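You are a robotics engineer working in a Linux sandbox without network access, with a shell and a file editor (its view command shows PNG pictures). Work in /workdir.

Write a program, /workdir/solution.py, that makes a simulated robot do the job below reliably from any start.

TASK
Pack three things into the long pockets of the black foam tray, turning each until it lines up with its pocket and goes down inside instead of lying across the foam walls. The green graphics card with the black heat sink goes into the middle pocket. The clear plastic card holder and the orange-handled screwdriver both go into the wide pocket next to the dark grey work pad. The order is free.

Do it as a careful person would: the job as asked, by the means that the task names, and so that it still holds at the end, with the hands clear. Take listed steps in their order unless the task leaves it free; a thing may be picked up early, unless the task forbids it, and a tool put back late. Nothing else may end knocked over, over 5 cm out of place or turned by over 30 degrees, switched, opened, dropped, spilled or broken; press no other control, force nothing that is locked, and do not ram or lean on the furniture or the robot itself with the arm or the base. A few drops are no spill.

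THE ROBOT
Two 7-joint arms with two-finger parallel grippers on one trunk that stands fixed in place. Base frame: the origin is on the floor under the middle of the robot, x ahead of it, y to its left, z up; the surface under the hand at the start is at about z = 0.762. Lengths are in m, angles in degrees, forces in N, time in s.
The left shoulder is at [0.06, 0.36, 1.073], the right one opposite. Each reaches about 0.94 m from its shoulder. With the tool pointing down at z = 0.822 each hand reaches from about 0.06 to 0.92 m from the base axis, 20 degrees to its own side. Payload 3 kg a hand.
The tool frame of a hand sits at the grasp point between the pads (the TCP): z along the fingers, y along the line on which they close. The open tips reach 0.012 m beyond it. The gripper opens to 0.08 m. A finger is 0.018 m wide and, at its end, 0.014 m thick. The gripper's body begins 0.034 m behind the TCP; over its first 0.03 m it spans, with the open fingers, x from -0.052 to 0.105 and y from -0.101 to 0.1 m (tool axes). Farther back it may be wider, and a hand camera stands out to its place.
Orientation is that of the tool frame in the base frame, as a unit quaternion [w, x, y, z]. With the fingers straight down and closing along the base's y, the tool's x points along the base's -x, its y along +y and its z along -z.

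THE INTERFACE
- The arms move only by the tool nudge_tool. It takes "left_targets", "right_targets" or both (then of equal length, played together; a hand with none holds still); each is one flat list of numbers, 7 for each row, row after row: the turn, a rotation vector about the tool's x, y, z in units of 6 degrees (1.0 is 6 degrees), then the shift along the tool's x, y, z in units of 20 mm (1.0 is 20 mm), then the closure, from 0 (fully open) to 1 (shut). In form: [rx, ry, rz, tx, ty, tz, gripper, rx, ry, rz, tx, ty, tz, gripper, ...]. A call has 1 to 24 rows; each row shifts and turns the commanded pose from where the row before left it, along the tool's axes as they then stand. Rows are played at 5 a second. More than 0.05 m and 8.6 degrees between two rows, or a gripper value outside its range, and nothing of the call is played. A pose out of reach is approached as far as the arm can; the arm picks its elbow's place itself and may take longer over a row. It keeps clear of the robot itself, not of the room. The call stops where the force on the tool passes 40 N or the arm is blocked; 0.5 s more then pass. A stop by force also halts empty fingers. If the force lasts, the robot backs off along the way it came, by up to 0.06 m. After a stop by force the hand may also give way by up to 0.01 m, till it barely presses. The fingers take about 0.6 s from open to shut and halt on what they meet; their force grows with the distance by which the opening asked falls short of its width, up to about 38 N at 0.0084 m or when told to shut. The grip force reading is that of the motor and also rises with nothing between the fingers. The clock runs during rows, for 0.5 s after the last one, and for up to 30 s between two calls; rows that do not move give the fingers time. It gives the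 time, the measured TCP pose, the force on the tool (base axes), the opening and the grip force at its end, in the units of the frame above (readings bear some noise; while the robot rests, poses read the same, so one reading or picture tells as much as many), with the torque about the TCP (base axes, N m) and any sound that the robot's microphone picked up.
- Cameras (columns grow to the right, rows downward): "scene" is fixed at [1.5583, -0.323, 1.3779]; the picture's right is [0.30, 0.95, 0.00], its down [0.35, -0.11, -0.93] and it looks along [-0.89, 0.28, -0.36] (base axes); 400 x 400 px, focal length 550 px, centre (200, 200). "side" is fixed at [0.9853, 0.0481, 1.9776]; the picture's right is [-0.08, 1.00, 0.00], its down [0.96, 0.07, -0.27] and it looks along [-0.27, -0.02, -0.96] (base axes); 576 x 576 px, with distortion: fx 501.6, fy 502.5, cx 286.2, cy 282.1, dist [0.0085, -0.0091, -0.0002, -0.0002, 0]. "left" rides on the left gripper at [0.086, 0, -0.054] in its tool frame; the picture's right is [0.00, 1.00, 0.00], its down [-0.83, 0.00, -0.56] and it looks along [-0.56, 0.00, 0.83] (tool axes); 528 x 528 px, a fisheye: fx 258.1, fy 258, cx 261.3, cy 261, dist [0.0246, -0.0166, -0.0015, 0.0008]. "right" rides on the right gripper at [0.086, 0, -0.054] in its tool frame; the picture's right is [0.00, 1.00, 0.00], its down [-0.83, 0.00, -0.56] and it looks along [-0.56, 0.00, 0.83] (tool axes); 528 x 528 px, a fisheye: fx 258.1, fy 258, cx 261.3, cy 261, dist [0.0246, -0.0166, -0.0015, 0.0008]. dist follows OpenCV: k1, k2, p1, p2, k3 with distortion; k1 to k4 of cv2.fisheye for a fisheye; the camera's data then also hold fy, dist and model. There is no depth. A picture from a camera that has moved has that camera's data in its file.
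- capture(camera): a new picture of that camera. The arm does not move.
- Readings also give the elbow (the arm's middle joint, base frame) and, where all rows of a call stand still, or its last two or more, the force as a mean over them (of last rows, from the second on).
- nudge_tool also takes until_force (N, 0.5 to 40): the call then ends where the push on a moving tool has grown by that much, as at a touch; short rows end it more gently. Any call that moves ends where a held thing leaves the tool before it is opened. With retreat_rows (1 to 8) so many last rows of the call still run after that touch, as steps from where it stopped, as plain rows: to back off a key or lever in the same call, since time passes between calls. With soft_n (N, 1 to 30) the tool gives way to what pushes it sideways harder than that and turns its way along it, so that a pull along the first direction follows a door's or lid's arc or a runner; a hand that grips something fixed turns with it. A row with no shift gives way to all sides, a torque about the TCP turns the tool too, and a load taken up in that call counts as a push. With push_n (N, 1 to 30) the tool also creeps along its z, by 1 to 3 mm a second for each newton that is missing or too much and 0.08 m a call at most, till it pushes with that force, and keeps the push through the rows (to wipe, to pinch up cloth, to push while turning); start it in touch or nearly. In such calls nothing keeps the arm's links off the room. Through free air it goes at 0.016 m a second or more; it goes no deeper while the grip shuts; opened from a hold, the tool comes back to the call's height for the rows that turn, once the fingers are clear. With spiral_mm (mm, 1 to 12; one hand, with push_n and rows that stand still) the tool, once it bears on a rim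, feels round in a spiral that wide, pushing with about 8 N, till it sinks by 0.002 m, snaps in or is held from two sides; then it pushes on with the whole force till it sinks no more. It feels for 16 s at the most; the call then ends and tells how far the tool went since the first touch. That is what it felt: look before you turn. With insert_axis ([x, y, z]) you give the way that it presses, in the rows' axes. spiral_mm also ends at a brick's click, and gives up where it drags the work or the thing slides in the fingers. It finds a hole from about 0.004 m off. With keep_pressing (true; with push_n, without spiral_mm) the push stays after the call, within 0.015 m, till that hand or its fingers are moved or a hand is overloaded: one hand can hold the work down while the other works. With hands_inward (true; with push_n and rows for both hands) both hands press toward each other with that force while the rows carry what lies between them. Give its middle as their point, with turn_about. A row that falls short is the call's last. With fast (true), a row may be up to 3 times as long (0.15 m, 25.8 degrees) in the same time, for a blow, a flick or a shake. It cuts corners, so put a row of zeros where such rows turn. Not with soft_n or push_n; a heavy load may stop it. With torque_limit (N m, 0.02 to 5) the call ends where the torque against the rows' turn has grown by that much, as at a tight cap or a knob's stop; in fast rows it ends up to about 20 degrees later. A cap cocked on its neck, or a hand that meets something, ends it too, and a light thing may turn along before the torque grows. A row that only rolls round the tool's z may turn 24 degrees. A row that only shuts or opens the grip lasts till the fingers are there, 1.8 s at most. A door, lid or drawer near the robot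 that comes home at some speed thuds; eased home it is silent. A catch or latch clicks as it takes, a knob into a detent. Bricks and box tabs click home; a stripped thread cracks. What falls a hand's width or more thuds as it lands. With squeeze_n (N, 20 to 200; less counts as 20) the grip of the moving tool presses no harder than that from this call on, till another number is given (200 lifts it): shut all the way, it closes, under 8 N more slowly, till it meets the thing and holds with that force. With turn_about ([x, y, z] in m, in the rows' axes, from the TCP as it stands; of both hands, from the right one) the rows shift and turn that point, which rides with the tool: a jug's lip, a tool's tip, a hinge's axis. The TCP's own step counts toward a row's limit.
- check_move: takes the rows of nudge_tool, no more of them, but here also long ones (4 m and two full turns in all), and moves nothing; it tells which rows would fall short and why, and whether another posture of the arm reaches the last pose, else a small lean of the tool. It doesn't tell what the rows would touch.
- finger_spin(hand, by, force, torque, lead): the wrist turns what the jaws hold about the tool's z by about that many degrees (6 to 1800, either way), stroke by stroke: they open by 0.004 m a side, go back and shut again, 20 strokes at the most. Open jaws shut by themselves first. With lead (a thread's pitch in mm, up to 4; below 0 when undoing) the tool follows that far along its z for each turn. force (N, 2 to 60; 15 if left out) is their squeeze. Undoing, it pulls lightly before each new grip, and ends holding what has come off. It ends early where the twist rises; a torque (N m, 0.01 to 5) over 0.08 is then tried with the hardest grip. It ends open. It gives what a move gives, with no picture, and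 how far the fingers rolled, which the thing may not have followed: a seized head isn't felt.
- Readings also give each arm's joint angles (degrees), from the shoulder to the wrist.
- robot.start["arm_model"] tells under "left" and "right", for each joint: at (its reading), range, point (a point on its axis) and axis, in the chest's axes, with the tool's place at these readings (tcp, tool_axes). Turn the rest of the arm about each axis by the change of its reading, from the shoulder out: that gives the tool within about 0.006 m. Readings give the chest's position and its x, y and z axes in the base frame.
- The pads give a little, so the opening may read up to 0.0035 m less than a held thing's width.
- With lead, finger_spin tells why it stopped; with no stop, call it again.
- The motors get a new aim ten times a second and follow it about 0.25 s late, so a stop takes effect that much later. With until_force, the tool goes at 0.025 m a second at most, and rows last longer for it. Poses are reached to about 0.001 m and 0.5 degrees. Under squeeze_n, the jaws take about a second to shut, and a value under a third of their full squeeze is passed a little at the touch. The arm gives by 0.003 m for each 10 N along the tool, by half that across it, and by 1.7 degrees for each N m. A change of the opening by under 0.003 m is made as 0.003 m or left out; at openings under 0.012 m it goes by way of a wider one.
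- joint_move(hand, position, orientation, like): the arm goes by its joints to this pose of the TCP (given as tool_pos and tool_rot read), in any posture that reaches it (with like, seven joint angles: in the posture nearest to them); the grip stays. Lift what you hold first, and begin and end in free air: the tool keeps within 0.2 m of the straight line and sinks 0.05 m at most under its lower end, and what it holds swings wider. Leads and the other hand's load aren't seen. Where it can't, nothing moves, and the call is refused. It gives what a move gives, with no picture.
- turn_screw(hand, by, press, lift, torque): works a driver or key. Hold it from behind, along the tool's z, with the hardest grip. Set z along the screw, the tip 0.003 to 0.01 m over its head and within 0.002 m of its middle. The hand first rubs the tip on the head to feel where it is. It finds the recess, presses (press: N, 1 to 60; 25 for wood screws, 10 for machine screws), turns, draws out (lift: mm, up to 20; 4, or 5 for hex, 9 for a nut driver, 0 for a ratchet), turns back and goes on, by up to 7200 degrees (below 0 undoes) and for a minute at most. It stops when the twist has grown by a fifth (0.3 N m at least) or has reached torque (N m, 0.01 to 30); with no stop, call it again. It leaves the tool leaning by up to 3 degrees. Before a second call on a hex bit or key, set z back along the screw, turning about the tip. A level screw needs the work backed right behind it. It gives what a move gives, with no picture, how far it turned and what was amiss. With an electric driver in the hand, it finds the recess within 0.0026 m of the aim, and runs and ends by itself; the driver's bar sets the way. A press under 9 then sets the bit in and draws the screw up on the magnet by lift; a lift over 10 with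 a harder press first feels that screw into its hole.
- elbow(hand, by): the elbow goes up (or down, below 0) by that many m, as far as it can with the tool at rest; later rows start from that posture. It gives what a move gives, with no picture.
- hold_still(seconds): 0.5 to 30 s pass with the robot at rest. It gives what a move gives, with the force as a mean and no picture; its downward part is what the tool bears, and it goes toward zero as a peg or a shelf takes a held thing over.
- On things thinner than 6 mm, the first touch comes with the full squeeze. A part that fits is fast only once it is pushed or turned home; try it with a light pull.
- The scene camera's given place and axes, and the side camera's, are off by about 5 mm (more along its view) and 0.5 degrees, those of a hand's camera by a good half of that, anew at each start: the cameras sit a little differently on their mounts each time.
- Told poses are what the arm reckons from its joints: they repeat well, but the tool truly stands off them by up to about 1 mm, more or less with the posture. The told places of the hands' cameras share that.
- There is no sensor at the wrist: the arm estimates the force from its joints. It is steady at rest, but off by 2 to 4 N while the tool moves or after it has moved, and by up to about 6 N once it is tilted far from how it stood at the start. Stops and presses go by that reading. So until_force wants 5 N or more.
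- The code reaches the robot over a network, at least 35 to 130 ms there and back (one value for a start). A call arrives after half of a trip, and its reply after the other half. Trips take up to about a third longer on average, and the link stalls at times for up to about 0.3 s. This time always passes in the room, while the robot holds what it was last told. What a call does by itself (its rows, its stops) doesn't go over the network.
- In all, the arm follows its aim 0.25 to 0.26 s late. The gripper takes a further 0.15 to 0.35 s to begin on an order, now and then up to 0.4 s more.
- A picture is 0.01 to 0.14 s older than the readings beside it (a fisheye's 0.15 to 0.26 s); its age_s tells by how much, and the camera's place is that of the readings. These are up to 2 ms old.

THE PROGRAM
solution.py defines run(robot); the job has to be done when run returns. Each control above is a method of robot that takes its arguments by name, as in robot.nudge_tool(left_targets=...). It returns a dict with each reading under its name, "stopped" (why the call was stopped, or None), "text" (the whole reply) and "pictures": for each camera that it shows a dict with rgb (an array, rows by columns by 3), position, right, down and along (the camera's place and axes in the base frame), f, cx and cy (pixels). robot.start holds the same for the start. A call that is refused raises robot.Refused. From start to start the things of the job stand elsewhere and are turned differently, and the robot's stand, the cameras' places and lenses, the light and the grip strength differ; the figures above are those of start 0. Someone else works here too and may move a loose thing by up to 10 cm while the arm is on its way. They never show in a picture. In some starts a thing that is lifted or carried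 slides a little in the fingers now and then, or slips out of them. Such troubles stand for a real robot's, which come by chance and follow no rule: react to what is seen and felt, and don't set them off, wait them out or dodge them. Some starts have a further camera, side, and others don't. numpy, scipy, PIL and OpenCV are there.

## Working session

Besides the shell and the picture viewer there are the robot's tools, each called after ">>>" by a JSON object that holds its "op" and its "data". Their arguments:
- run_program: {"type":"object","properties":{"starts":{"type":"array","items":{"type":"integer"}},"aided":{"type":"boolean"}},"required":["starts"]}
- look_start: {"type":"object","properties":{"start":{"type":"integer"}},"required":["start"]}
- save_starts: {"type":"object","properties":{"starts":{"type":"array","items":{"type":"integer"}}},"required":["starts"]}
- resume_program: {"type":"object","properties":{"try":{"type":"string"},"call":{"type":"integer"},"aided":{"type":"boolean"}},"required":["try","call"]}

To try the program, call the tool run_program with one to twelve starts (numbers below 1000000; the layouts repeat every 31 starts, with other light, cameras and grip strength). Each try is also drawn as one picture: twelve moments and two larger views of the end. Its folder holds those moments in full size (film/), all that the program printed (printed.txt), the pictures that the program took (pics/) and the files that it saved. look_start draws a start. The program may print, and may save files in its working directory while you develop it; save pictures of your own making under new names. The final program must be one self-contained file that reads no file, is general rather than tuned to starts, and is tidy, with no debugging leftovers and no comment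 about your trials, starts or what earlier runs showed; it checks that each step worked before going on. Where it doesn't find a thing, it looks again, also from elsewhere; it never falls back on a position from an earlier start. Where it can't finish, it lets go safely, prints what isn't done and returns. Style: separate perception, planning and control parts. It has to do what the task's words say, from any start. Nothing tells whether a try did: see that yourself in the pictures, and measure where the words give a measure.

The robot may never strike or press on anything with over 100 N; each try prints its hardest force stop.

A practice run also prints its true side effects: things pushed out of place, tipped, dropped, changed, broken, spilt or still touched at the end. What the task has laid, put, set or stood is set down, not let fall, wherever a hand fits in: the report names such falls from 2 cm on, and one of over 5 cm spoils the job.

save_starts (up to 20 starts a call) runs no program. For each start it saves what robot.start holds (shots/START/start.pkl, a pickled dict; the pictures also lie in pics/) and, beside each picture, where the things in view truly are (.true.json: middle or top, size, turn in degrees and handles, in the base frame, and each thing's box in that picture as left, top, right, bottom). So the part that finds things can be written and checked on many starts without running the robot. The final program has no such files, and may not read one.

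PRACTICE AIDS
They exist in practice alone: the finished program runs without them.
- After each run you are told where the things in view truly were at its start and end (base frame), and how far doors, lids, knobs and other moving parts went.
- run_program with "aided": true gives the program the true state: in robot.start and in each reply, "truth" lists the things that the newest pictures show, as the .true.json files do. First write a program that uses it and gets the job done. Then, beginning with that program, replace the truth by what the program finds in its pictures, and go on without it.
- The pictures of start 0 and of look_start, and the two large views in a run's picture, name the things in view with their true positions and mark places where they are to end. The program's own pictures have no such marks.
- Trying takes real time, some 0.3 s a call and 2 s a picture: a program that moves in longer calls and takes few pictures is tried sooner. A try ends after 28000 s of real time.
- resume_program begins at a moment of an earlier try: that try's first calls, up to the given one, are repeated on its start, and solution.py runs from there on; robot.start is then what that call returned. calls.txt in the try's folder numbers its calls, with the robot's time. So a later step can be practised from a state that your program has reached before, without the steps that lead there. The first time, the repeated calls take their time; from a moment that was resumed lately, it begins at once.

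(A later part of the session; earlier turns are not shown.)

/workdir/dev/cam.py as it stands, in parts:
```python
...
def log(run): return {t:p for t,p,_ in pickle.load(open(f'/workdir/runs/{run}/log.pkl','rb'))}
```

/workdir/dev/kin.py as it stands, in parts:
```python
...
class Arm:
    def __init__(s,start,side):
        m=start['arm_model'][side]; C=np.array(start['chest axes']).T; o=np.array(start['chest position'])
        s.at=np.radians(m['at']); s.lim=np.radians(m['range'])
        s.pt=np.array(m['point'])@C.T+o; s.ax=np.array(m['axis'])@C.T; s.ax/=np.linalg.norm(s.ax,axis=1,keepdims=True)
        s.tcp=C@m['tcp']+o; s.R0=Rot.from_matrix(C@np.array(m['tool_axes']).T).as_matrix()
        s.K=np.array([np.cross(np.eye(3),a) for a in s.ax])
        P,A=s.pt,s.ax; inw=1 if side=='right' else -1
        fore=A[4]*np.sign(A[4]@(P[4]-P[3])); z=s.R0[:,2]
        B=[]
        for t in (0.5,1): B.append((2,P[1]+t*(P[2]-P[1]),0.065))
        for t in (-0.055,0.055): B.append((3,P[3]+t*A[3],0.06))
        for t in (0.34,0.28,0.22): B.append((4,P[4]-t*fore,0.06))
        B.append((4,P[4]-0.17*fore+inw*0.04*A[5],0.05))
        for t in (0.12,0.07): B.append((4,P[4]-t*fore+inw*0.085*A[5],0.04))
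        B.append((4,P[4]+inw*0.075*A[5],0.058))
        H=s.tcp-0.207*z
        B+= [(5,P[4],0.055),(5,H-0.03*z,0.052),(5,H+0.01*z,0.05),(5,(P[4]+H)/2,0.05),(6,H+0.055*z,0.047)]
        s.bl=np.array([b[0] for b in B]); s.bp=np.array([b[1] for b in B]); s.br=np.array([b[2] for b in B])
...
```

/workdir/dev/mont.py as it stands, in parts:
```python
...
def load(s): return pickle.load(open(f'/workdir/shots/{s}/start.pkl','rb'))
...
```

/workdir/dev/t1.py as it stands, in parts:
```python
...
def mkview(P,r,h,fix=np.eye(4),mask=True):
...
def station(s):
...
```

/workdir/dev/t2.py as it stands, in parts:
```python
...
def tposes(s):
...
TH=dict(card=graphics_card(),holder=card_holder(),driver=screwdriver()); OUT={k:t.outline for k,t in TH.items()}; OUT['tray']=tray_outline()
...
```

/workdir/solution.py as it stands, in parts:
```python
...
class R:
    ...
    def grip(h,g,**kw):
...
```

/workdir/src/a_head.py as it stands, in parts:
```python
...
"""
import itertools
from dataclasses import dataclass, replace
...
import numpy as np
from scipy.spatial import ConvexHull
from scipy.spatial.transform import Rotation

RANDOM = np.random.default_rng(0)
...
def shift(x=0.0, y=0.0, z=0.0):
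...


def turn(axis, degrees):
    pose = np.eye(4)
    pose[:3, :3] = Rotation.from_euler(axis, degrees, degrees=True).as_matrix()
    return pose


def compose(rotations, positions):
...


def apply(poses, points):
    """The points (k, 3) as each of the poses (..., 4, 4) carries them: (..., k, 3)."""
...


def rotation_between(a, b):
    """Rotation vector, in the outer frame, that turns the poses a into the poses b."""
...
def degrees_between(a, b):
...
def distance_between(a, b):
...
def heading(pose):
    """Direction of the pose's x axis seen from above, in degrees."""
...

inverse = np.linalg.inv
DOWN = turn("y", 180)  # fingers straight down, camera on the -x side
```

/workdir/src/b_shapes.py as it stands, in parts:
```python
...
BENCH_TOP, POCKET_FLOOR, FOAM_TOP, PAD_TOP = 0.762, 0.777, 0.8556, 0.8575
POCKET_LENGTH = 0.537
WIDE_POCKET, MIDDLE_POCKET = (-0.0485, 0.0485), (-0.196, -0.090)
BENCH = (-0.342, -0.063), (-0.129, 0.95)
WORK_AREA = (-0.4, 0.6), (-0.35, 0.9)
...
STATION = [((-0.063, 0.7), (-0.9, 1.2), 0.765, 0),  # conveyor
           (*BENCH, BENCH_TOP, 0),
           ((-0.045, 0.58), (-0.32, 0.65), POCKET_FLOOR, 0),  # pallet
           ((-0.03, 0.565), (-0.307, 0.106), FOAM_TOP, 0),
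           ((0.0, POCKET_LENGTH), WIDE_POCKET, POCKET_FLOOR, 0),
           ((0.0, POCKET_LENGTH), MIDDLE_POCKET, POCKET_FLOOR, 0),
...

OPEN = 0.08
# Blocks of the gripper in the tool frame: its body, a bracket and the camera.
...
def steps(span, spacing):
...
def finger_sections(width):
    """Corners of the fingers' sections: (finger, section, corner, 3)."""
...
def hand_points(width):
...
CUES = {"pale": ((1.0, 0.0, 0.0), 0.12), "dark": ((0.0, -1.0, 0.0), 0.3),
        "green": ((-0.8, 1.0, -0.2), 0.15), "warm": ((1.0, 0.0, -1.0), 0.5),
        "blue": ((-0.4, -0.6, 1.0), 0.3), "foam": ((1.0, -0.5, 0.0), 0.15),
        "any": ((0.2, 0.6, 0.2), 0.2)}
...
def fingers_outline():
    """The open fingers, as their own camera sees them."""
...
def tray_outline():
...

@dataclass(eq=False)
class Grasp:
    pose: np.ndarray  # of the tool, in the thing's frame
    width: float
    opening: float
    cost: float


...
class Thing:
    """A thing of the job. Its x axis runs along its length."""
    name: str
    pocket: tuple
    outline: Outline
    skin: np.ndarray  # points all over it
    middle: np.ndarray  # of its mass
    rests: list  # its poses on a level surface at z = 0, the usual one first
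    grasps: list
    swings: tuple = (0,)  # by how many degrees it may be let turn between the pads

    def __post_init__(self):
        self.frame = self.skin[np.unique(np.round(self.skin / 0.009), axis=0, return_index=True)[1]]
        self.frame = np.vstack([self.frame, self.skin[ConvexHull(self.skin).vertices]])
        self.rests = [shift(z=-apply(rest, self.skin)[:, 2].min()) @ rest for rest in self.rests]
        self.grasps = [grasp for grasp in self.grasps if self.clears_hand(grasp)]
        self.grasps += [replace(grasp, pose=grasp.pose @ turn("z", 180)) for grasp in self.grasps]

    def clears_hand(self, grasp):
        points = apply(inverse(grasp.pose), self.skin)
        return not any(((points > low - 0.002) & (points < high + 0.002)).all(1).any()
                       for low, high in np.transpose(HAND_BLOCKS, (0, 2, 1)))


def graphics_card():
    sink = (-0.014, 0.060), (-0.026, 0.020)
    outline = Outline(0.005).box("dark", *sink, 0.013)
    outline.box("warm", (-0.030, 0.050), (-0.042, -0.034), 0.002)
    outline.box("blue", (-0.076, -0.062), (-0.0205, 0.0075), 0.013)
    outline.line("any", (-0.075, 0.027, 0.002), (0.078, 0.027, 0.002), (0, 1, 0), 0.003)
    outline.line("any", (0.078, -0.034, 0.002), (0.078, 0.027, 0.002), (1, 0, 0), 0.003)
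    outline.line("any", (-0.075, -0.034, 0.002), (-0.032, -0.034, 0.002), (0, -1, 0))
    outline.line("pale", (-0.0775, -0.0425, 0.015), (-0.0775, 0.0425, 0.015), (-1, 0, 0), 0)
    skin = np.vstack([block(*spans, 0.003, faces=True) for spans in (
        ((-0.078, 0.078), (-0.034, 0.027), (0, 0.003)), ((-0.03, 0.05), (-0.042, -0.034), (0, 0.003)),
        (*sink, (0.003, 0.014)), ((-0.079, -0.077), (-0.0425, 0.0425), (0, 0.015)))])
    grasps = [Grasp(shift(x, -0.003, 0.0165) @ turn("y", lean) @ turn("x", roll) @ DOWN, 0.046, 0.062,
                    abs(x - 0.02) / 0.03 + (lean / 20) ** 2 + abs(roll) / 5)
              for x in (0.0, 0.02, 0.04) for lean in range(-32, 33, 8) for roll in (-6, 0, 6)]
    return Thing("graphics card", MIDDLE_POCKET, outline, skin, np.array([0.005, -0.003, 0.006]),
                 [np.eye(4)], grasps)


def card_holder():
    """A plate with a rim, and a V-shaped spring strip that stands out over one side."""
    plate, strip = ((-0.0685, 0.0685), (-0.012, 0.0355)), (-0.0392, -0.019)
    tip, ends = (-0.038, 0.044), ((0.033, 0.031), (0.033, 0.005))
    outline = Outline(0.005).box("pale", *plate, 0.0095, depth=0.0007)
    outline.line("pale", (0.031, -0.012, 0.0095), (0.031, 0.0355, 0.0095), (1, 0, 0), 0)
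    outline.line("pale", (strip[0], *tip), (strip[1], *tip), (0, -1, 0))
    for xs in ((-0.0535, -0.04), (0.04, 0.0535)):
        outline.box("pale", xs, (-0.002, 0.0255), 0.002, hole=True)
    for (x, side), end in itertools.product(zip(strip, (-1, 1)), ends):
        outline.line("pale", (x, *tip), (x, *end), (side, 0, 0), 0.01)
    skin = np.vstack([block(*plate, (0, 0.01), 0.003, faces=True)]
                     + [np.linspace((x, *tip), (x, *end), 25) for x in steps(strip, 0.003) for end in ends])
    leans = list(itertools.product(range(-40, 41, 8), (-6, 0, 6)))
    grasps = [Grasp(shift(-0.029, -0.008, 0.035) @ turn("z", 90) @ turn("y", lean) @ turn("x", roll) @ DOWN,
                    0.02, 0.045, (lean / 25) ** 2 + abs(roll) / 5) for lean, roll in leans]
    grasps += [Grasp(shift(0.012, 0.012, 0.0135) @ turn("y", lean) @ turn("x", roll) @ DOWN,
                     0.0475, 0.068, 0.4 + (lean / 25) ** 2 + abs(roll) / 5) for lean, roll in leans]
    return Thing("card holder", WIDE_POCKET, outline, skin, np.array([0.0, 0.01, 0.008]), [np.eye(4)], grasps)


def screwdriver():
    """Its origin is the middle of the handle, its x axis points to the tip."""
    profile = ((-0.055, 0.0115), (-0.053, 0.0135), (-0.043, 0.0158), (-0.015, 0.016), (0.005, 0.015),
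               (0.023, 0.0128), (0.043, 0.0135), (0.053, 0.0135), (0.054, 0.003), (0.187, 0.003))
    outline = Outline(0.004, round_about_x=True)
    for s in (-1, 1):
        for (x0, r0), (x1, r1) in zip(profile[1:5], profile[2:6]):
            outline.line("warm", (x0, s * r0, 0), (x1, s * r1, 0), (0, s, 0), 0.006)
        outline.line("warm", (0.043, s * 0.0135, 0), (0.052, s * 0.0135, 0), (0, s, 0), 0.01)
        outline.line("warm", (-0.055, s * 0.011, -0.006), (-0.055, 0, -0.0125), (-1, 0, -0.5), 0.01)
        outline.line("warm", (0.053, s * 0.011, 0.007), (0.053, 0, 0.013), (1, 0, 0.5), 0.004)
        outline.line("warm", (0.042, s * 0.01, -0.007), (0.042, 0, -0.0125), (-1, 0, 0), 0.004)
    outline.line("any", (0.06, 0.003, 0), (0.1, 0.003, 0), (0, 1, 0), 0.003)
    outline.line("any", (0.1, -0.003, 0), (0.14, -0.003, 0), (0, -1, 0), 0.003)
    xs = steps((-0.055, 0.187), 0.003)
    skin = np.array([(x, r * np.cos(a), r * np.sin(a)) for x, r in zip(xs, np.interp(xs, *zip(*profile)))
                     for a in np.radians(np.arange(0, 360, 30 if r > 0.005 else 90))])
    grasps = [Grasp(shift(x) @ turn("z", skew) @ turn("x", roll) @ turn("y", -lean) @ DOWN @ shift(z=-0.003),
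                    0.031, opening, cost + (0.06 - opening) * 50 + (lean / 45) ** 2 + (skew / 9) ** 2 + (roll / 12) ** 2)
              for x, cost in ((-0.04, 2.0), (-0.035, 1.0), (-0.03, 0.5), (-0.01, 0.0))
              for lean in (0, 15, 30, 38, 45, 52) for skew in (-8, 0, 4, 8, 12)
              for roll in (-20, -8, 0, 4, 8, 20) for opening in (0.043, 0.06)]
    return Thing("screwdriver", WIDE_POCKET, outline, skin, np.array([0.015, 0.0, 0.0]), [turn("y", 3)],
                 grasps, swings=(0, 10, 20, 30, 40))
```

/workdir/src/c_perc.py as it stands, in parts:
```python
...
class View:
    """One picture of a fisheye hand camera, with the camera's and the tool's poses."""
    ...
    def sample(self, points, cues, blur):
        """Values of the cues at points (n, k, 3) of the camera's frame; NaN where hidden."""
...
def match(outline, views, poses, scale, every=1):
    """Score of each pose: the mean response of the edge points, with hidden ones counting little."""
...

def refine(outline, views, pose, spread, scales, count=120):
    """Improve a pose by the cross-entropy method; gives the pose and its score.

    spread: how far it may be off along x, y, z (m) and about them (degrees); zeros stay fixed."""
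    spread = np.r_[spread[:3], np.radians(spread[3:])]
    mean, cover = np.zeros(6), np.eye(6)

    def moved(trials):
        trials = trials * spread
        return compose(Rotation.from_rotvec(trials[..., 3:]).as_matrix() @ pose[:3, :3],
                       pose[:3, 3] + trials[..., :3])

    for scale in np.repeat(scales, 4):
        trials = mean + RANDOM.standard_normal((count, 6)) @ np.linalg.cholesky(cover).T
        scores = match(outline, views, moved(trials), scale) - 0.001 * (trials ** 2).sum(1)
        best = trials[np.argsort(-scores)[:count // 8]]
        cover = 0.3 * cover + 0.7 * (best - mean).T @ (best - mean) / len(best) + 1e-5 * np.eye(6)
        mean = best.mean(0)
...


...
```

```bash
cd /workdir; python - <<'E'
s=open('src/b_shapes.py').read()
s=s.replace('''    pose: np.ndarray  # of the tool, in the thing's frame
    width: float''','''    pose: np.ndarray  # of the tool, in the thing's frame
    squared: np.ndarray  # the same once the closing fingers have turned the thing square to them
    width: float''')
s=s.replace('''    swings: tuple = (0,)  # by how many degrees it may be let turn between the pads
''','''    swing: float = 0.0  # by how many degrees it may be let turn between the pads
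''').replace("swings=(0, 10, 20, 30, 40))","swing=40.0)")
s=s.replace('''        self.frame = self.skin[np.unique(np.round(self.skin / 0.009), axis=0, return_index=True)[1]]
        self.frame = np.vstack([self.frame, self.skin[ConvexHull(self.skin).vertices]])
''','''        self.points, self.corners = self.thinned(0.011), self.thinned(0.035)
''')
s=s.replace('''        self.grasps += [replace(grasp, pose=grasp.pose @ turn("z", 180)) for grasp in self.grasps]
''','''        self.grasps += [replace(grasp, pose=grasp.pose @ ABOUT, squared=grasp.squared @ ABOUT)
                        for grasp in self.grasps]

    def thinned(self, spacing):
        """Its outermost points, and others at about the given spacing."""
        outermost = (self.skin @ np.array(list(itertools.product((-1, -0.1, 0.1, 1), repeat=3))).T).argmax(0)
        others = np.unique(np.round(self.skin / spacing), axis=0, return_index=True)[1]
        return self.skin[np.union1d(outermost, others)]
''')
s=s.replace('''@dataclass(eq=False)
class Thing:''','''def grasp_at(place, lean, width, opening, cost, roll=0, skew=0):
    """A grasp from above that closes along the place's y axis and leans about that axis."""
    tool = turn("y", lean) @ DOWN
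    return Grasp(place @ turn("z", skew) @ turn("x", roll) @ tool, place @ tool, width, opening, cost)


@dataclass(eq=False)
class Thing:''')
s=s.replace('''[Grasp(shift(x, -0.003, 0.0165) @ turn("y", lean) @ turn("x", roll) @ DOWN, 0.046, 0.062,
                    abs(x - 0.02) / 0.03 + (lean / 20) ** 2 + abs(roll) / 5)''','''[grasp_at(shift(x, -0.003, 0.0165), lean, 0.046, 0.062,
                       abs(x - 0.02) / 0.03 + (lean / 20) ** 2 + abs(roll) / 5, roll)''')
s=s.replace('''[Grasp(shift(-0.029, -0.008, 0.035) @ turn("z", 90) @ turn("y", lean) @ turn("x", roll) @ DOWN,
                    0.02, 0.045, (lean / 25) ** 2 + abs(roll) / 5) for''','''[grasp_at(shift(-0.029, -0.008, 0.035) @ turn("z", 90), lean, 0.02, 0.045,
                       (lean / 25) ** 2 + abs(roll) / 5, roll) for''')
s=s.replace('''[Grasp(shift(0.012, 0.012, 0.0135) @ turn("y", lean) @ turn("x", roll) @ DOWN,
                     0.0475, 0.068, 0.4 + (lean / 25) ** 2 + abs(roll) / 5) for''','''[grasp_at(shift(0.012, 0.012, 0.015), lean, 0.0475, 0.068,
                        0.4 + (lean / 25) ** 2 + abs(roll) / 5, roll) for''')
s=s.replace('''[Grasp(shift(x) @ turn("z", skew) @ turn("x", roll) @ turn("y", -lean) @ DOWN @ shift(z=-0.003),
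                    0.031, opening, cost + (0.06 - opening) * 50 + (lean / 45) ** 2 + (skew / 9) ** 2 + (roll / 12) ** 2)''','''[grasp_at(shift(x, 0, 0.003), -lean, 0.031, opening,
                       cost + (0.06 - opening) * 50 + (lean / 45) ** 2 + (skew / 9) ** 2 + (roll / 12) ** 2, roll, skew)''')
s=s.replace("((-0.04, 2.0), (-0.035, 1.0), (-0.03, 0.5), (-0.01, 0.0))","((-0.042, 2.0), (-0.037, 1.0), (-0.032, 0.5), (-0.012, 0.0))")
s+='''

MARGINS = np.array([-0.003, 0.001, 0.002, 0.003, 0.005, 0.008, 0.016])
SHRUNK, TIGHT, ROOMY = 0, 1, 5  # indices of margins


class Terrain:
    """A height map of the station and of things on it, widened sideways by each of the margins."""
    CELL, CORNER, SIZE = 0.001, np.array([-0.42, -0.42]), (1050, 1400)

    def __init__(self, things=()):
        heights, piled = np.zeros((2, *self.SIZE), np.float32)
        for xs, ys, top, yaw in STATION:
            corners = apply(turn("z", yaw), np.array([(x, y, 0) for x in xs for y in ys]))[[0, 1, 3, 2]]
            cells = (corners[:, :2] - self.CORNER) / self.CELL - 0.5
            cv2.fillConvexPoly(heights, (16 * cells[:, ::-1]).round().astype(np.int32), top, shift=4)
        for thing, pose in things:
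            points = apply(pose, thing.skin)
            np.maximum.at(piled.ravel(), self.cells(points), points[:, 2])
        heights = np.maximum(heights, cv2.dilate(piled, np.ones((4, 4), np.uint8)))
        self.layers = np.stack([(cv2.dilate if margin > 0 else cv2.erode)(
            heights, np.ones((2 * round(abs(margin) / self.CELL) + 1,) * 2, np.uint8)).ravel() for margin in MARGINS])

    def cells(self, points):
        rows, columns = (np.clip(((points[..., i] - self.CORNER[i]) / self.CELL).astype(np.int32),
                                 0, self.SIZE[i] - 1) for i in range(2))
        return rows * self.SIZE[1] + columns

    def above(self, points, margin):
        """How high each point lies over the terrain."""
        return points[..., 2] - self.layers[margin][self.cells(points)]

    def gaps(self, points):
        """How far sets of points (..., k, 3) can sink, for each margin from TIGHT on."""
        cells, heights = self.cells(points), np.float32(points[..., 2])
        return np.stack([(heights - layer[cells]).min(-1) for layer in self.layers[TIGHT:]], -1)

    def hides(self, eyes, points):
        """Whether the terrain hides each of the points (k, 3) from each of the eyes (n, 3)."""
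        shares = np.linspace(0.05, 0.9, 18)[:, None, None, None]
        return (self.above(points + shares * (eyes[:, None] - points), SHRUNK) < 0).any(0)
'''
open('src/b_shapes.py','w').write(s)
s=open('src/a_head.py').read()
s=s.replace("from scipy.spatial import ConvexHull\n","")
s=s.replace('''inverse = np.linalg.inv
''','''def tilt(poses):
    """By how many degrees tools point away from straight down."""
    return np.degrees(np.arccos(np.clip(-poses[..., 2, 2], -1, 1)))


def blend(a, b, shares):
    """Poses on the straight way from a to b."""
    shares = np.reshape(shares, (-1, 1))
    return compose(Rotation.from_rotvec(shares * rotation_between(a, b)).as_matrix() @ a[..., :3, :3],
                   a[..., :3, 3] + shares * (b - a)[..., :3, 3])


def raised(poses, by):
    poses = np.array(poses)
    poses[..., 2, 3] += by
    return poses


def wrapped(angle):
    return (angle + np.pi) % (2 * np.pi) - np.pi


inverse = np.linalg.inv
ABOUT = turn("z", 180)
''').replace('''def turn(axis, degrees):
    pose = np.eye(4)
    pose[:3, :3] = Rotation.from_euler(axis, degrees, degrees=True).as_matrix()
    return pose
''','''def turn(axes, degrees):
    rotations = Rotation.from_euler(axes, degrees, degrees=True).as_matrix()
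    return compose(rotations, np.zeros(rotations.shape[:-1]))
''')
open('src/a_head.py','w').write(s)
s=open('src/c_perc.py').read()
s=s[:s.index("def refine(")]
s+='''def refine(outline, views, pose, spread, scales, settle=None, count=120):
    """Improve a pose by the cross-entropy method; gives the pose and its score.

    spread: how far it may be off along x, y, z (m) and about them (degrees); zeros stay fixed.
    settle: gives for trial poses those that are possible instead, and how unlikely they are."""
    spread = np.r_[spread[:3], np.radians(spread[3:])]
    mean, cover = np.zeros(6), np.eye(6)

    def tried(trials):
        moves = trials * spread
        poses = compose(Rotation.from_rotvec(moves[:, 3:]).as_matrix() @ pose[:3, :3], pose[:3, 3] + moves[:, :3])
        poses, doubts = settle(poses, moves[:, 2]) if settle else (poses, 0.0)
        return poses, doubts + 0.001 * (trials ** 2).sum(1)

    for scale in np.repeat(scales, 4):
        trials = mean + RANDOM.standard_normal((count, 6)) @ np.linalg.cholesky(cover).T
        poses, doubts = tried(trials)
        best = trials[np.argsort(doubts - match(outline, views, poses, scale))[:count // 8]]
        cover = 0.3 * cover + 0.7 * (best - mean).T @ (best - mean) / len(best) + 1e-5 * np.eye(6)
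        mean = best.mean(0)
    poses, _ = tried(np.array([mean, best[0]]))
    scores = match(outline, views, poses, scales[-1])
    return poses[scores.argmax()], scores.max()


def sweep(outline, views, poses, scale, keep):
    """The best few of many poses, no two of them alike."""
    for every in (5, 1):
        scores = match(outline, views, poses, scale, every)
        poses = poses[np.argsort(-scores)[:max(300, len(poses) // 20)]]
    found = []
    while len(poses) and len(found) < keep:
        found.append(poses[0])
        poses = poses[(distance_between(poses[0], poses) > 2 * scale) | (degrees_between(poses[0], poses) > 25)]
    return found


def grid(xs, ys, spacing, z=0.0):
    return np.array(list(itertools.product(steps(xs, spacing), steps(ys, spacing), [z])))


def pose_grid(places, attitudes, yaws):
    """Each of the attitudes, turned by each of the yaws, at each of the places (n, 3)."""
    turned = np.float32([turn("z", yaw) @ attitude for attitude in attitudes for yaw in yaws])
    poses = np.repeat(turned[None], len(places), 0)
    poses[..., :3, 3] += places[:, None]
    return poses.reshape(-1, 4, 4)


def scales_for(views, point, coarsest):
    """Scales from the coarsest down to the finest that the views resolve at that point."""
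    finest = 1.8 * min(np.linalg.norm(view.camera[:3, 3] - point) / view.picture["f"] for view in views)
    return np.geomspace(max(coarsest, finest), max(finest, 0.001), 4)


def find_mount(picture, told_mount):
    """Where a hand's camera sits on the tool, from how it sees its open fingers."""
    view = View(picture, told_mount, np.eye(4), OPEN)
    fingers, score = refine(fingers_outline(), [view], np.eye(4), (0.003, 0.003, 0.003, 0, 0, 0),
                            (0.003, 0.002, 0.001, 0.0006))
    return inverse(fingers) @ told_mount if score > 0.3 else told_mount


def find_tray(views):
    """The tray's pose anywhere in front of the robot, or None."""
    poses = pose_grid(grid((0.35, 1.0), (-0.5, 0.4), 0.015), [np.eye(4)], np.arange(-90, 91, 3))
    fits = [refine(TRAY, views, pose, (0.008, 0.008, 0, 0, 0, 1.5), (0.008, 0.004, 0.002))
            for pose in sweep(TRAY, views, poses, 0.011, 8)]
    pose, score = max(fits, key=lambda fit: fit[1])
    return pose if score > TRAY_SEEN else None


def tray_offset(view, doubt):
    """Where a close view shows the tray, if that is off by about `doubt`; or None."""
    pose, score = refine(TRAY, [view], np.eye(4), (doubt, doubt, 0, 0, 0, 100 * doubt),
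                         np.geomspace(1.5 * doubt, 0.0012, 3))
    return pose if score > TRAY_SEEN else None


def find_clutter(view):
    """Points of the pockets' floors on which something lies: those that show but are not green."""
    floor = np.vstack([grid((0.004, POCKET_LENGTH - 0.004), (low + 0.004, high - 0.004), 0.003, POCKET_FLOOR)
                       for low, high in (WIDE_POCKET, MIDDLE_POCKET)])
    floor = floor[~BARE_STATION.hides(view.camera[None, :3, 3], floor + (0, 0, 0.002))[0]]
    foam = grid((0.0, 0.3), (MIDDLE_POCKET[1] + 0.01, WIDE_POCKET[0] - 0.01), 0.01, FOAM_TOP)
    floor_green, foam_green = (view.sample(apply(inverse(view.camera), points)[None], list(CUES).index("green"), 0.7)[0]
                               for points in (floor, foam))
    return floor[floor_green < np.nanmedian(foam_green) + 1.0]


def without_roll(pose, up):
    """The pose of a round thing, turned about its x axis till its z axis is nearest to `up`."""
    _, y, z = up @ pose[:3, :3]
    return pose @ turn("x", np.degrees(np.arctan2(-y, z)))


def fit_lying(thing, views, terrain, pose, reach=0.006, degrees=6):
    """Fit a thing that lies on the terrain near the given pose; gives its pose and score."""
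    def settle(poses, offsets):
        poses = raised(poses, offsets - terrain.above(apply(poses, thing.corners), SHRUNK).min(1))
        heights = apply(poses, thing.middle[None])[:, 0, 2] - offsets
        return poses, 8 * np.minimum(heights - heights.min(), 0.02)

    pose, score = refine(thing.outline, views, pose, (reach, reach, 0.0008, degrees, degrees, degrees),
                         scales_for(views, pose[:3, 3], 0.7 * reach), settle)
    return without_roll(pose, np.array([0, 0, 1])) if thing.outline.round_about_x else pose, score


def find_lying(thing, views, terrain, xs, ys):
    """Search a stretch of the terrain for a thing; gives the best pose and its score."""
    places = grid(np.clip(xs, *WORK_AREA[0]), np.clip(ys, *WORK_AREA[1]), 0.008)
    places[:, 2] = -terrain.above(places, SHRUNK)
    shown = np.any([np.isfinite(view.sample(apply(inverse(view.camera), places)[:, None], 0, 1.0)[:, 0])
                    for view in views], 0)
    places = places[shown & (places[:, 2] > BENCH_TOP - 0.01) & (places[:, 2] < PAD_TOP + 0.01)]
    if not len(places):
        return None, 0.0
    poses = pose_grid(places, thing.rests, np.arange(0, 360, 9))
    for part in np.array_split(poses, 1 + len(poses) // 10000):
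        part[:, 2, 3] -= terrain.above(apply(part, np.float32(thing.corners)), SHRUNK).min(1)
    return max((fit_lying(thing, views, terrain, pose) for pose in sweep(thing.outline, views, poses, 0.005, 6)),
               key=lambda fit: fit[1])


def fit_held(thing, view, held, slide=0.003, degrees=5):
    """Fit a thing between the fingers near the pose `held` (tool frame); gives that pose and its score.

    It can slide along the pads and turn between them, but hardly in any other way."""
    in_tool = copy.copy(view)
    in_tool.camera = inverse(view.tool) @ view.camera
    middle = shift(*held[:3, 3])
    outline = copy.copy(thing.outline)

    def about_pads(poses, _):
        turns = compose(poses[:, :3, :3] @ held[:3, :3].T, poses[:, :3, 3] - held[:3, 3])
        return turns @ held, 0.0

    pose, score = refine(thing.outline, [in_tool], held, (slide, 0.0007, slide, 1.0, degrees, 1.0),
                         scales_for([in_tool], held[:3, 3], 1.3 * slide), about_pads)
    return without_roll(pose, held[:3, 2]) if thing.outline.round_about_x else pose, score


def is_packed(thing, pose):
    """Whether all of the thing lies inside its pocket, under the foam's top."""
    points = apply(pose, thing.points)
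    low, high = (0, thing.pocket[0], POCKET_FLOOR), (POCKET_LENGTH, thing.pocket[1], FOAM_TOP - 0.008)
    return bool(((points > np.subtract(low, 0.008)) & (points < np.add(high, 0.008))).all())


TRAY, BARE_STATION = tray_outline(), Terrain()
TRAY_SEEN, THING_SEEN = 0.35, 0.33  # scores from which a fit is believed
'''
s=s.replace("    middle = shift(*held[:3, 3])\n    outline = copy.copy(thing.outline)\n","")
open('src/c_perc.py','w').write(s)
s=open('src/a_head.py').read().replace("import itertools","import copy\nimport itertools"); open('src/a_head.py','w').write(s)
E
cat > src/d_plan.py <<'E'


# ======================================================================================
# Planning
# ======================================================================================
# Choices are ranked by costs: about 1 is a slight risk, infinity rules a choice out.

BACK_OFF = shift(z=-0.06)  # from a grasp to the pose from which the hand looks at it
CROWDING = np.array([np.inf, 3.0, 1.5, 0.6, 0.2, 0.05, 0.0])  # by the number of margins kept


def crowding(gaps, needed=-0.001):
    """Cost of coming near the terrain sideways."""
    return CROWDING[(gaps >= needed).sum(-1)]


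class Arm:
    """Kinematics of one arm, with balls that cover its links."""
    STRAIGHTEST = np.radians(28)  # the elbow is not stretched farther

    def __init__(self, start, side):
        model, chest = start["arm_model"][side], compose(np.transpose(start["chest axes"]), start["chest position"])
        self.home, self.limits = np.radians(model["at"]), np.radians(model["range"])
        self.limits[3, 0] = self.STRAIGHTEST
        self.pivots, self.axes = apply(chest, np.array(model["point"])), np.array(model["axis"]) @ chest[:3, :3].T
        self.axes /= np.linalg.norm(self.axes, axis=1, keepdims=True)
        self.tool = chest @ compose(Rotation.from_matrix(np.transpose(model["tool_axes"])).as_matrix(), model["tcp"])
        self.frame = np.eye(4)  # of the robot's base
        self.wrist = apply(inverse(self.tool), self.pivots[4:5])[0]
        straight = self.links(np.where(np.arange(7) == 3, self.STRAIGHTEST, self.home)[None])[0, 4]
        self.span = np.linalg.norm(apply(straight, self.pivots[4:5]) - self.pivots[1])
        self.cover(-1 if side == "left" else 1)

    def cover(self, inward):
        shoulder, upper, elbow, wrist = self.pivots[1:5]
        along = self.axes[4] * np.sign(self.axes[4] @ (wrist - elbow))
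        across, down = inward * self.axes[5], self.tool[:3, 2]
        flange = self.tool[:3, 3] + self.wrist[2] * down
        balls = [(2, upper, 0.065), (3, elbow - 0.055 * self.axes[3], 0.06), (3, elbow + 0.055 * self.axes[3], 0.06),
                 (4, wrist - 0.3 * along, 0.06), (4, wrist - 0.22 * along, 0.06),
                 (4, wrist - 0.17 * along + 0.04 * across, 0.05), (4, wrist - 0.12 * along + 0.085 * across, 0.04),
                 (4, wrist - 0.07 * along + 0.085 * across, 0.04), (4, wrist + 0.075 * across, 0.058),
                 (5, wrist, 0.055), (5, (wrist + flange) / 2, 0.05), (5, flange - 0.03 * down, 0.052),
                 (5, flange + 0.01 * down, 0.05), (6, flange + 0.055 * down, 0.047)]
        self.ball_links, self.ball_middles, radii = (np.array(column) for column in zip(*balls))
        underside = [(0, 0, -1)] + [(np.cos(a) * np.cos(dip), np.sin(a) * np.cos(dip), -np.sin(dip))
                                    for dip in (0, 0.75) for a in np.arange(8) * np.pi / 4]
        self.ball_skins = radii[:, None, None] * np.array(underside)

    @property
    def shoulder(self):
        return apply(self.frame, self.pivots[1:2])[0]

    def links(self, joints):
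        """How each link has moved from the home posture: (n, 7, 4, 4)."""
        turns = Rotation.from_rotvec(((joints - self.home)[..., None] * self.axes).reshape(-1, 3))
        turns = turns.as_matrix().reshape(-1, 7, 3, 3)
        moves = compose(turns, self.pivots - (turns @ self.pivots[..., None])[..., 0])
        moves[:, 0] = self.frame @ moves[:, 0]
        for joint in range(1, 7):
            moves[:, joint] = moves[:, joint - 1] @ moves[:, joint]
        return moves

    def solve(self, joints, tools, rounds):
        """Damped least squares from the given joints; gives the joints and whether they reach."""
        for remaining in range(rounds, -1, -1):
            links = self.links(joints)
            now = links[:, 6] @ self.tool
            error = np.hstack([(tools - now)[:, :3, 3], rotation_between(now, tools)])
            reached = np.linalg.norm(error * (1, 1, 1, 0.1, 0.1, 0.1), axis=1) < 0.0007
            if reached.all() or not remaining:
                return joints, reached
            axes = (links[..., :3, :3] @ self.axes[..., None])[..., 0]
            pivots = (links[..., :3, :3] @ self.pivots[..., None])[..., 0] + links[..., :3, 3]
            rates = np.concatenate([np.cross(axes, now[:, None, :3, 3] - pivots), axes], 2)
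            step = (rates @ np.linalg.solve(rates.transpose(0, 2, 1) @ rates + 1e-4 * np.eye(6), error[..., None]))[..., 0]
            step *= np.minimum(1, 0.35 / (np.abs(step).max(1, keepdims=True) + 1e-9))
            joints = np.clip(joints + step, *self.limits.T)

    def outlook(self, tools):
        """Without solving: the spare reach at these poses, and about how the last joint stands."""
        x, y, z = ((self.shoulder - tools[..., None, :3, 3]) @ tools[..., :3, :3])[..., 0, :].T
        spare = self.span - np.hypot(np.hypot(x, y) - np.hypot(*self.wrist[:2]), z - self.wrist[2])
        roll = self.home[6] - (self.axes[6] @ self.tool[:3, 2]) * (np.arctan2(y, x) - np.arctan2(*self.wrist[1::-1]))
        return spare, self.limits[6].mean() + wrapped(roll - self.limits[6].mean())

    def strain(self, tools):
        """Cost of poses near the end of the reach or of the last joint's range."""
        spare, roll = self.outlook(tools)
        turn_left = np.degrees(np.minimum(roll - self.limits[6, 0], self.limits[6, 1] - roll))
        cost = 2 * np.maximum(0, 1 - spare / 0.02) ** 2 + 2 * np.maximum(0, 1 - turn_left / 45) ** 2
        return np.where((spare > 0) & (turn_left > 8) & (tilt(tools) < 58), cost, np.inf)

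    def crowding(self, joints, terrain):
        links = self.links(joints)[:, self.ball_links]
        middles = (links[..., :3, :3] @ self.ball_middles[..., None])[..., 0] + links[..., :3, 3]
        return 3 * crowding(terrain.gaps((middles[:, :, None] + self.ball_skins).reshape(len(joints), -1, 3)), 0.005)

    def posture_cost(self, terrain, *stages):
        """Cost of the links coming near the terrain while the tool goes through these poses."""
        home_way, ways = self.tool[:3, 3] - self.pivots[1], (inverse(self.frame) @ stages[0])[:, :3, 3] - self.pivots[1]
        joints = np.tile(self.home, (len(ways), 1))
        joints[:, 0] += self.axes[0, 2] * (np.arctan2(ways[:, 1], ways[:, 0]) - np.arctan2(home_way[1], home_way[0]))
        joints[:, 6] = self.outlook(stages[0])[1]
        cost = np.zeros(len(ways))
        for tools in stages:
            joints, reached = self.solve(joints, tools, 14)
            cost = np.maximum(cost, np.where(reached, self.crowding(joints, terrain), np.inf))
        return cost


def with_postures(arm, terrain, costs, count, *stages):
    """The costs with those of the arm's posture; all but the `count` cheapest are ruled out."""
    best = np.argsort(costs)[:count]
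    best = best[np.isfinite(costs[best])]
    total = np.full(len(costs), np.inf)
    if len(best):
        total[best] = costs[best] + arm.posture_cost(terrain, *(stage[best] for stage in stages))
    return total


def plan_route(arm, joints, start, goal, points, terrain):
    """A way up, across and down for the tool and the points that ride on it.

    Gives its legs, each with whether it is well clear of everything; or None."""
    twist = rotation_between(start, goal)
    spins = (twist[2], twist[2] - 2 * np.pi * np.sign(twist[2])) if abs(twist[2]) > 0.5 else (twist[2],)
    routes, costs = [], []
    shares = np.linspace(0, 1, 29)[:, None]
    for spin, lift, pull in itertools.product(spins, (None, 0.0, 0.02, 0.05, 0.1, 0.18, 0.28), (0.0, 0.06, 0.18)):
        ends = np.array([start, goal])
        if lift is not None:
            rises = ends[:, 2, 3].max() + lift - ends[:, 2, 3]
            inward = (arm.shoulder - ends[:, :3, 3]) * (1, 1, 0)
            ends[:, :3, 3] += rises[:, None] * ((0, 0, 1) + 5 * pull * inward)
        across = blend(ends[0], compose(turn("z", np.degrees(-spin))[:3, :3] @ goal[:3, :3], ends[1, :3, 3]), shares)
        across[:, :3, :3] = Rotation.from_rotvec(shares * (0, 0, spin)).as_matrix() @ across[:, :3, :3]
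        inward = (arm.shoulder - across[14, :3, 3]) * (1, 1, 0)
        across[:, :3, 3] += pull * np.sin(np.pi * shares) * inward / np.linalg.norm(inward)
        route = np.vstack([blend(start, ends[0], np.arange(6) / 6), across, blend(ends[1], goal, np.arange(1, 7) / 6)])
        routes.append(route)
        costs.append(4 * distance_between(route[1:], route[:-1]).sum() + 0.3 * abs(spin))
    routes, costs = np.array(routes), np.array(costs)
    gaps = terrain.gaps(apply(routes, points))
    kept = (gaps >= MARGINS[TIGHT:]).sum(-1)
    start_allows = np.minimum(gaps[:, :1, 0], 0) - 0.001
    costs += np.where(gaps[..., 0] >= start_allows, (len(MARGINS) - 1 - kept) ** 1.5 * 0.2, np.inf).sum(1)
    tracked, posture = np.tile(joints, (len(routes), 1)), []
    for tools in routes.transpose(1, 0, 2, 3)[1:]:
        tracked, reached = arm.solve(tracked, tools, 4)
        posture.append(np.minimum(arm.crowding(tracked, terrain), 40))
        costs += np.where(reached, 0.3 * posture[-1], np.inf)
    costs[(np.array(posture)[6:] >= 40).any(0)] = np.inf
    best = costs.argmin()
    if not np.isfinite(costs[best]):
        return None
    clear = (kept[best] >= ROOMY) & (np.r_[0, np.array(posture)[:, best]] < 1)
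    return [(routes[best, leg], clear[leg].all()) for leg in (slice(0, 7), slice(6, 35), slice(34, 41))]


def plan_look(arms, terrain, targets, earlier=()):
    """The arm and the tool pose for a good view of the target points, unlike the earlier ones."""
    middle = (targets.min(0) + targets.max(0)) / 2
    usual = 0.13 + 1.0 * np.linalg.norm(targets - middle, axis=1).max()
    tools, costs = [], []
    for yaw, slant, lean, factor in itertools.product(range(0, 360, 15), (10, 25, 40), (0, 15), (0.8, 1.0, 1.3)):
        eye = middle + factor * usual * (turn("z", yaw) @ turn("y", -slant))[:3, 2]
        attitude = (turn("z", yaw) @ turn("y", -lean) @ DOWN)[:3, :3]
        tools.append(compose(attitude, eye - attitude @ CAMERA_PLACE))
        costs.append(2 * abs(factor - 1) + ((slant - lean - 15) / 30) ** 2 + lean / 40
                     + sum(4 * max(0, 1 - np.linalg.norm(eye - other) / 0.15) for other in earlier))
    tools = np.array(tools)
    costs = np.array(costs) + 6 * terrain.hides(apply(tools, CAMERA_PLACE[None])[:, 0], targets).mean(1)
    costs += 10 * crowding(terrain.gaps(apply(tools, hand_points(OPEN))), 0.04)
    choices = []
    for side, (arm, now) in arms.items():
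        effort = distance_between(now, tools) + degrees_between(now, tools) / 120
        total = with_postures(arm, terrain, costs + effort + arm.strain(tools), 60, tools)
        choices.append((total.min(), side, tools[total.argmin()]))
    cost, side, tool = min(choices, key=lambda choice: choice[0])
    return (side, tool) if np.isfinite(cost) else None


def pick_costs(arm, terrain, tools, openings):
    """Cost of coming in to each of these grasp poses with the fingers open so far."""
    costs = np.maximum(arm.strain(tools), arm.strain(tools @ BACK_OFF))
    for opening in np.unique(openings):
        chosen = np.isfinite(costs) & (openings == opening)
        way_in = tools[chosen, None] @ blend(np.eye(4), BACK_OFF, (0, 0.2, 0.5, 1))
        costs[chosen] += crowding(terrain.gaps(apply(way_in, hand_points(opening))).min(1))
    return costs


def plan_picks(arm, terrain, thing, pose):
    """The grasps by which this arm can take the thing, with their costs, cheapest first."""
    tools = pose @ np.array([grasp.pose for grasp in thing.grasps])
    costs = pick_costs(arm, terrain, tools, np.array([grasp.opening for grasp in thing.grasps]))
    costs = with_postures(arm, terrain, costs + [grasp.cost for grasp in thing.grasps], 200, tools @ BACK_OFF, tools)
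    return [(costs[i], thing.grasps[i]) for i in np.argsort(costs) if np.isfinite(costs[i])]


@dataclass
class Placement:
    cost: float
    hover: np.ndarray  # tool pose from which the thing is lowered
    tool: np.ndarray  # tool pose at which it is let go
    pose: np.ndarray  # of the thing then
    numbers: np.ndarray = None  # those from which plan_packing made it


def plan_packing(arm, terrain, clutter, thing, held, width, earlier=None):
    """The best way to lay a thing, held at this pose in the tool, in its pocket; or None.

    Seven numbers tell a way: how far along the pocket, to which side, the thing's yaw, pitch and
    roll, its swing between the pads, and its resting pose. They are bred from random ones."""
    attitudes = np.array([turn("z", yaw) @ rest for rest in thing.rests for yaw in (0, 180)])
    low, high = np.array([0, -1, -10, -22, -22, 0, 0]), np.array([0.25, 1, 10, 22, 22, thing.swing, len(attitudes) - 0.01])
    hand = hand_points(width + 0.004)
    fingers = finger_sections(width + 0.004).reshape(-1, 3)

    def judge(numbers):
        along, aside, yaw, pitch, roll, swing, rest = numbers.T
        poses = turn("ZYX", numbers[:, 2:5]) @ attitudes[rest.astype(int)]
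        tools = poses @ inverse(turn("y", (swing * np.sign(held[0, 0]) * -1)[:, None]) @ held)
        entering = np.hstack([apply(poses, thing.corners), apply(tools, fingers)])
        least, most = entering.min(1), entering.max(1)
        play = np.maximum(0, (np.ptp(thing.pocket) - (most - least)[:, 1]) / 2 - 0.005)
        moves = np.stack([0.006 + along - least[:, 0], np.mean(thing.pocket) - (least + most)[:, 1] / 2 + aside * play,
                          POCKET_FLOOR - least[:, 2]], 1)
        poses[:, :3, 3] += moves
        tools[:, :3, 3] += moves
        hopeful = arm.outlook(tools)[0] > -0.005
        numbers, poses, tools = numbers[hopeful], poses[hopeful], tools[hopeful]
        own_gaps = terrain.gaps(apply(poses, thing.points))
        gaps = np.minimum(own_gaps, terrain.gaps(apply(tools, hand)))
        poses, tools = raised(poses, -gaps[:, 0]), raised(tools, -gaps[:, 0])
        hovers = raised(poses @ inverse(held), FOAM_TOP + 0.02 - apply(poses, thing.corners)[..., 2].min(1))
        rests = attitudes[numbers[:, 6].astype(int)]
        fall = (apply(poses, thing.middle[None]) - apply(rests, thing.middle[None]))[:, 0, 2] - POCKET_FLOOR
        covered = clutter.query(apply(poses, thing.points[::3])[..., :2], distance_upper_bound=0.004)[0] < 1
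        costs = ((fall / 0.02) ** 2 + np.where(fall < 0.045, 0, 50) + (own_gaps - gaps)[:, 0] / 0.012
                 + np.minimum(crowding(gaps, gaps[:, :1] - 0.004), 20) + 5 * covered.mean(1) + 4 * numbers[:, 0]
                 + ((numbers[:, 2:6] / (12, 25, 16, 40)) ** 2).sum(1) + 0.3 * numbers[:, 1] ** 2
                 + np.maximum(arm.strain(tools), arm.strain(hovers)) + crowding(terrain.gaps(apply(hovers, hand))))
        costs = with_postures(arm, terrain, costs, 60, hovers, tools)
        return [Placement(costs[i], hovers[i], tools[i], poses[i], numbers[i]) for i in np.where(np.isfinite(costs))[0]]

    if earlier is None:
        numbers = RANDOM.uniform(low, high, (1500, 7))
        numbers[:, 1:5] *= RANDOM.uniform(0, 1, (1500, 4)) ** (1, 2, 0.5, 1)
    else:
        numbers = earlier.numbers + RANDOM.normal(0, 0.04, (300, 7)) * (high - low) * (np.arange(7) < 6)
    best = []
    for scatter in (0.12, 0.07, 0.04, 0.02, 0.0):
        best = sorted(best + judge(np.clip(numbers, low, high)), key=lambda placement: placement.cost)[:12]
        if not best:
            return None
        numbers = np.repeat([placement.numbers for placement in best], 300 // len(best), 0)
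        numbers[:, :6] += RANDOM.normal(0, scatter, (len(numbers), 6)) * (high - low)[:6]
    return best[0] if best[0].cost < 20 else None


def bench_spots(thing):
    """Poses in which a thing may be laid on the bench for a new grip."""
    (near, far), (end, _) = BENCH
    spots = pose_grid(grid((near + 0.08, far - 0.07), (end + 0.1, 0.35), 0.04, BENCH_TOP), thing.rests[:1],
                      np.arange(0, 360, 20)).astype(float)
    corners = apply(spots, thing.corners)
    return spots[((corners[..., 0] > near + 0.03) & (corners[..., 0] < far) & (corners[..., 1] > end + 0.04)).all(1)]


def laying_costs(arm, terrain, thing, spots, held, width):
    """Cost of laying the thing, held at this pose in the tool, at each of the spots."""
    tools = spots @ inverse(held)
    return (pick_costs(arm, terrain, tools, np.full(len(spots), min(OPEN, width + 0.02)))
            + 10 * crowding(terrain.gaps(apply(spots, thing.points)), -0.003))


@dataclass
class Transfer:
    """Take the thing by this grasp and pack it or, with a spot, lay it there for a new grip."""
    cost: float
    side: str
    grasp: Grasp
    spot: np.ndarray = None


def plan_transfer(arms, terrain, clutter, thing, pose):
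    """The best next move for a thing that lies at this pose, or None."""
    packings = {}

    def packing_cost(side, grasp):
        key = side, grasp.squared.tobytes()
        if key not in packings:
            placement = plan_packing(arms[side], terrain, clutter, thing, inverse(grasp.squared), grasp.width)
            packings[key] = placement.cost if placement else np.inf
        return packings[key]

    def distinct(ranked, count):
        first = {}
        for cost, grasp in ranked:
            first.setdefault(grasp.squared.tobytes(), (cost, grasp))
        return list(first.values())[:count]

    picks = {side: distinct(plan_picks(arm, terrain, thing, pose), 8) for side, arm in arms.items()}
    choices = [Transfer(cost + packing_cost(side, grasp), side, grasp) for side in arms for cost, grasp in picks[side]]
    if min((choice.cost for choice in choices), default=np.inf) > REGRIP_COST + 3:
        spots = bench_spots(thing)
        onward = np.full(len(spots), np.inf)
        plain = distinct(sorted(((grasp.cost, grasp) for grasp in thing.grasps), key=lambda pair: pair[0]), 10)
        for (side, arm), (cost, grasp) in itertools.product(arms.items(), plain):
            if np.isfinite(packing_cost(side, grasp)):
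                onward = np.minimum(onward, cost + packing_cost(side, grasp) + pick_costs(
                    arm, terrain, spots @ grasp.pose, np.full(len(spots), grasp.opening)))
        onward += 3 * distance_between(pose, spots) + degrees_between(pose, spots) / 200
        spots, onward = spots[np.argsort(onward)[:300]], np.sort(onward)[:300]
        for side, arm in arms.items():
            for cost, grasp in picks[side]:
                tools = spots @ grasp.squared
                costs = onward + laying_costs(arm, terrain, thing, spots, inverse(grasp.squared), grasp.width)
                costs = with_postures(arm, terrain, costs, 30, tools)
                choices.append(Transfer(cost + costs.min() + REGRIP_COST, side, grasp, spots[costs.argmin()]))
    best = min(choices, key=lambda choice: choice.cost, default=None)
    return best if best and np.isfinite(best.cost) else None


REGRIP_COST = 5.0
E
sed -i 's/^OPEN = 0.08$/OPEN = 0.08\nCAMERA_PLACE = np.array([0.086, 0.0, -0.054])/' src/b_shapes.py
sed -i 's/^from scipy.spatial.transform/from scipy.spatial import cKDTree\nfrom scipy.spatial.transform/' src/a_head.py
cd dev; cat > p1.py <<'E'
from t1 import *
from t2 import tposes,TH,err
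import cam
def setup(s):
    st=pickle.load(open(f'/workdir/shots/{s}/start.pkl','rb')); S=station(s); arms={h:Arm(st,h) for h in ('left','right')}
    for a in arms.values(): a.frame=inverse(S)
    return st,arms,{k:inverse(S)@p for k,p in tposes(s).items()}
def run3view(tag,run='003_start0',h='right'):
    for t,P,r in pickle.load(open(f'/workdir/runs/{run}/log.pkl','rb')):
        if t==tag:
            v=mkview(P,r,h); S=inverse(station(0)); v.camera=S@v.camera; v.tool=S@v.tool; return v
def desc(p): return f"{(p[:3,3]*1000).round()} ypr{Rotation.from_matrix(p[:3,:3]).as_euler('ZYX',degrees=True).round()}"
CL=find_clutter(run3view('tray_hi')); clutter=cKDTree(CL[:,:2])
if __name__=='__main__':
  print(len(CL))
  for s in map(int,sys.argv[1:]):
    st,arms,T=setup(s); T.pop('tray'); print('== start',s)
    for k in ('card','driver','holder'):
      for _ in range(3):
        t0=time.time(); ter=Terrain([(TH[o],p) for o,p in T.items() if o!=k]); tr=plan_transfer(arms,ter,clutter,TH[k],T[k])
        if tr is None: print(k,'NO PLAN'); break
        tool=T[k]@tr.grasp.pose
        print(k,tr.side,f'cost {tr.cost:.1f} g {tr.grasp.cost:.1f} open {tr.grasp.opening}',desc(tr.grasp.pose@inverse(DOWN)),f'spare {arms[tr.side].outlook(tool)[0]*1000:.0f}',f'{time.time()-t0:.1f}s')
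        if tr.spot is not None: print('   spot',desc(tr.spot)); T[k]=tr.spot; continue
        pl=plan_packing(arms[tr.side],ter,clutter,TH[k],inverse(tr.grasp.squared),tr.grasp.width)
        print(f'   place {pl.cost:.1f}',desc(pl.pose),'tool',desc(pl.tool@inverse(DOWN)),pl.numbers)
        T[k]=shift(*pl.pose[:2,3],POCKET_FLOOR)@turn('z',heading(pl.pose))@TH[k].rests[0]; break
E
time python p1.py 0 1 5 7
```

```text
1842
== start 0
card right cost 4.3 g 0.6 open 0.062 [20. -3. 16.] ypr[ 0. 16.  0.] spare 165 2.0s
   place 3.7 [  81. -148.  806.] ypr[-179.  -19.    3.] tool [  68. -145.  828.] ypr[-178.   -3.    3.] [ 0.    0.26  1.4  19.39 -3.44  0.    1.28]
driver right cost 5.5 g 3.9 open 0.06 [-42.   0.   3.] ypr[ 12. -15.   0.] spare 43 2.5s
   place 1.3 [102.  -0. 814.] ypr[-1. 10.  0.] tool [ 61.   0. 824.] ypr[-1. -6.  0.] [ 0.04 -0.04 -0.8   7.39  0.39  1.45  0.55]
holder left cost 2.3 g 0.0 open 0.045 [-29.  -8.  35.] ypr[-90.   0.   0.] spare 379 2.2s
   place 2.3 [126.  -2. 805.] ypr[-1.  4. -3.] tool [100.  -8. 842.] ypr[-90.  -3.  -4.] [ 0.05 -0.19 -0.63  4.3  -2.86  0.    0.55]
== start 1
card right cost 4.7 g 0.2 open 0.062 [20. -3. 16.] ypr[-180.   -8.    0.] spare 30 1.9s
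   place 4.6 [ 114. -149.  809.] ypr[-179.  -22.    4.] tool [ 101. -145.  832.] ypr[ 1. 14. -3.] [ 0.03  0.11  0.93 22.   -3.58  0.    1.14]
driver right cost 7.3 g 2.7 open 0.043 [-32.   0.   3.] ypr[178.  38. -10.] spare 2 2.1s
   place 2.4 [138.  -0. 822.] ypr[-1. 13. -0.] tool [108.  -0. 832.] ypr[179.  25.   0.] [ 0.08  0.05 -0.56  9.99 -0.05  0.    0.94]
holder left cost 7.4 g 0.1 open 0.045 [-29.  -8.  35.] ypr[90. -8.  0.] spare 84 0.4sTraceback (most recent call last):
  File "/workdir/dev/p1.py", line 26, in <module>
    print(f'   place {pl.cost:.1f}',desc(pl.pose),'tool',desc(pl.tool@inverse(DOWN)),pl.numbers)
                      ^^^^^^^
AttributeError: 'NoneType' object has no attribute 'cost'

real	0m12.958s
user	0m12.541s
sys	0m0.527s
```

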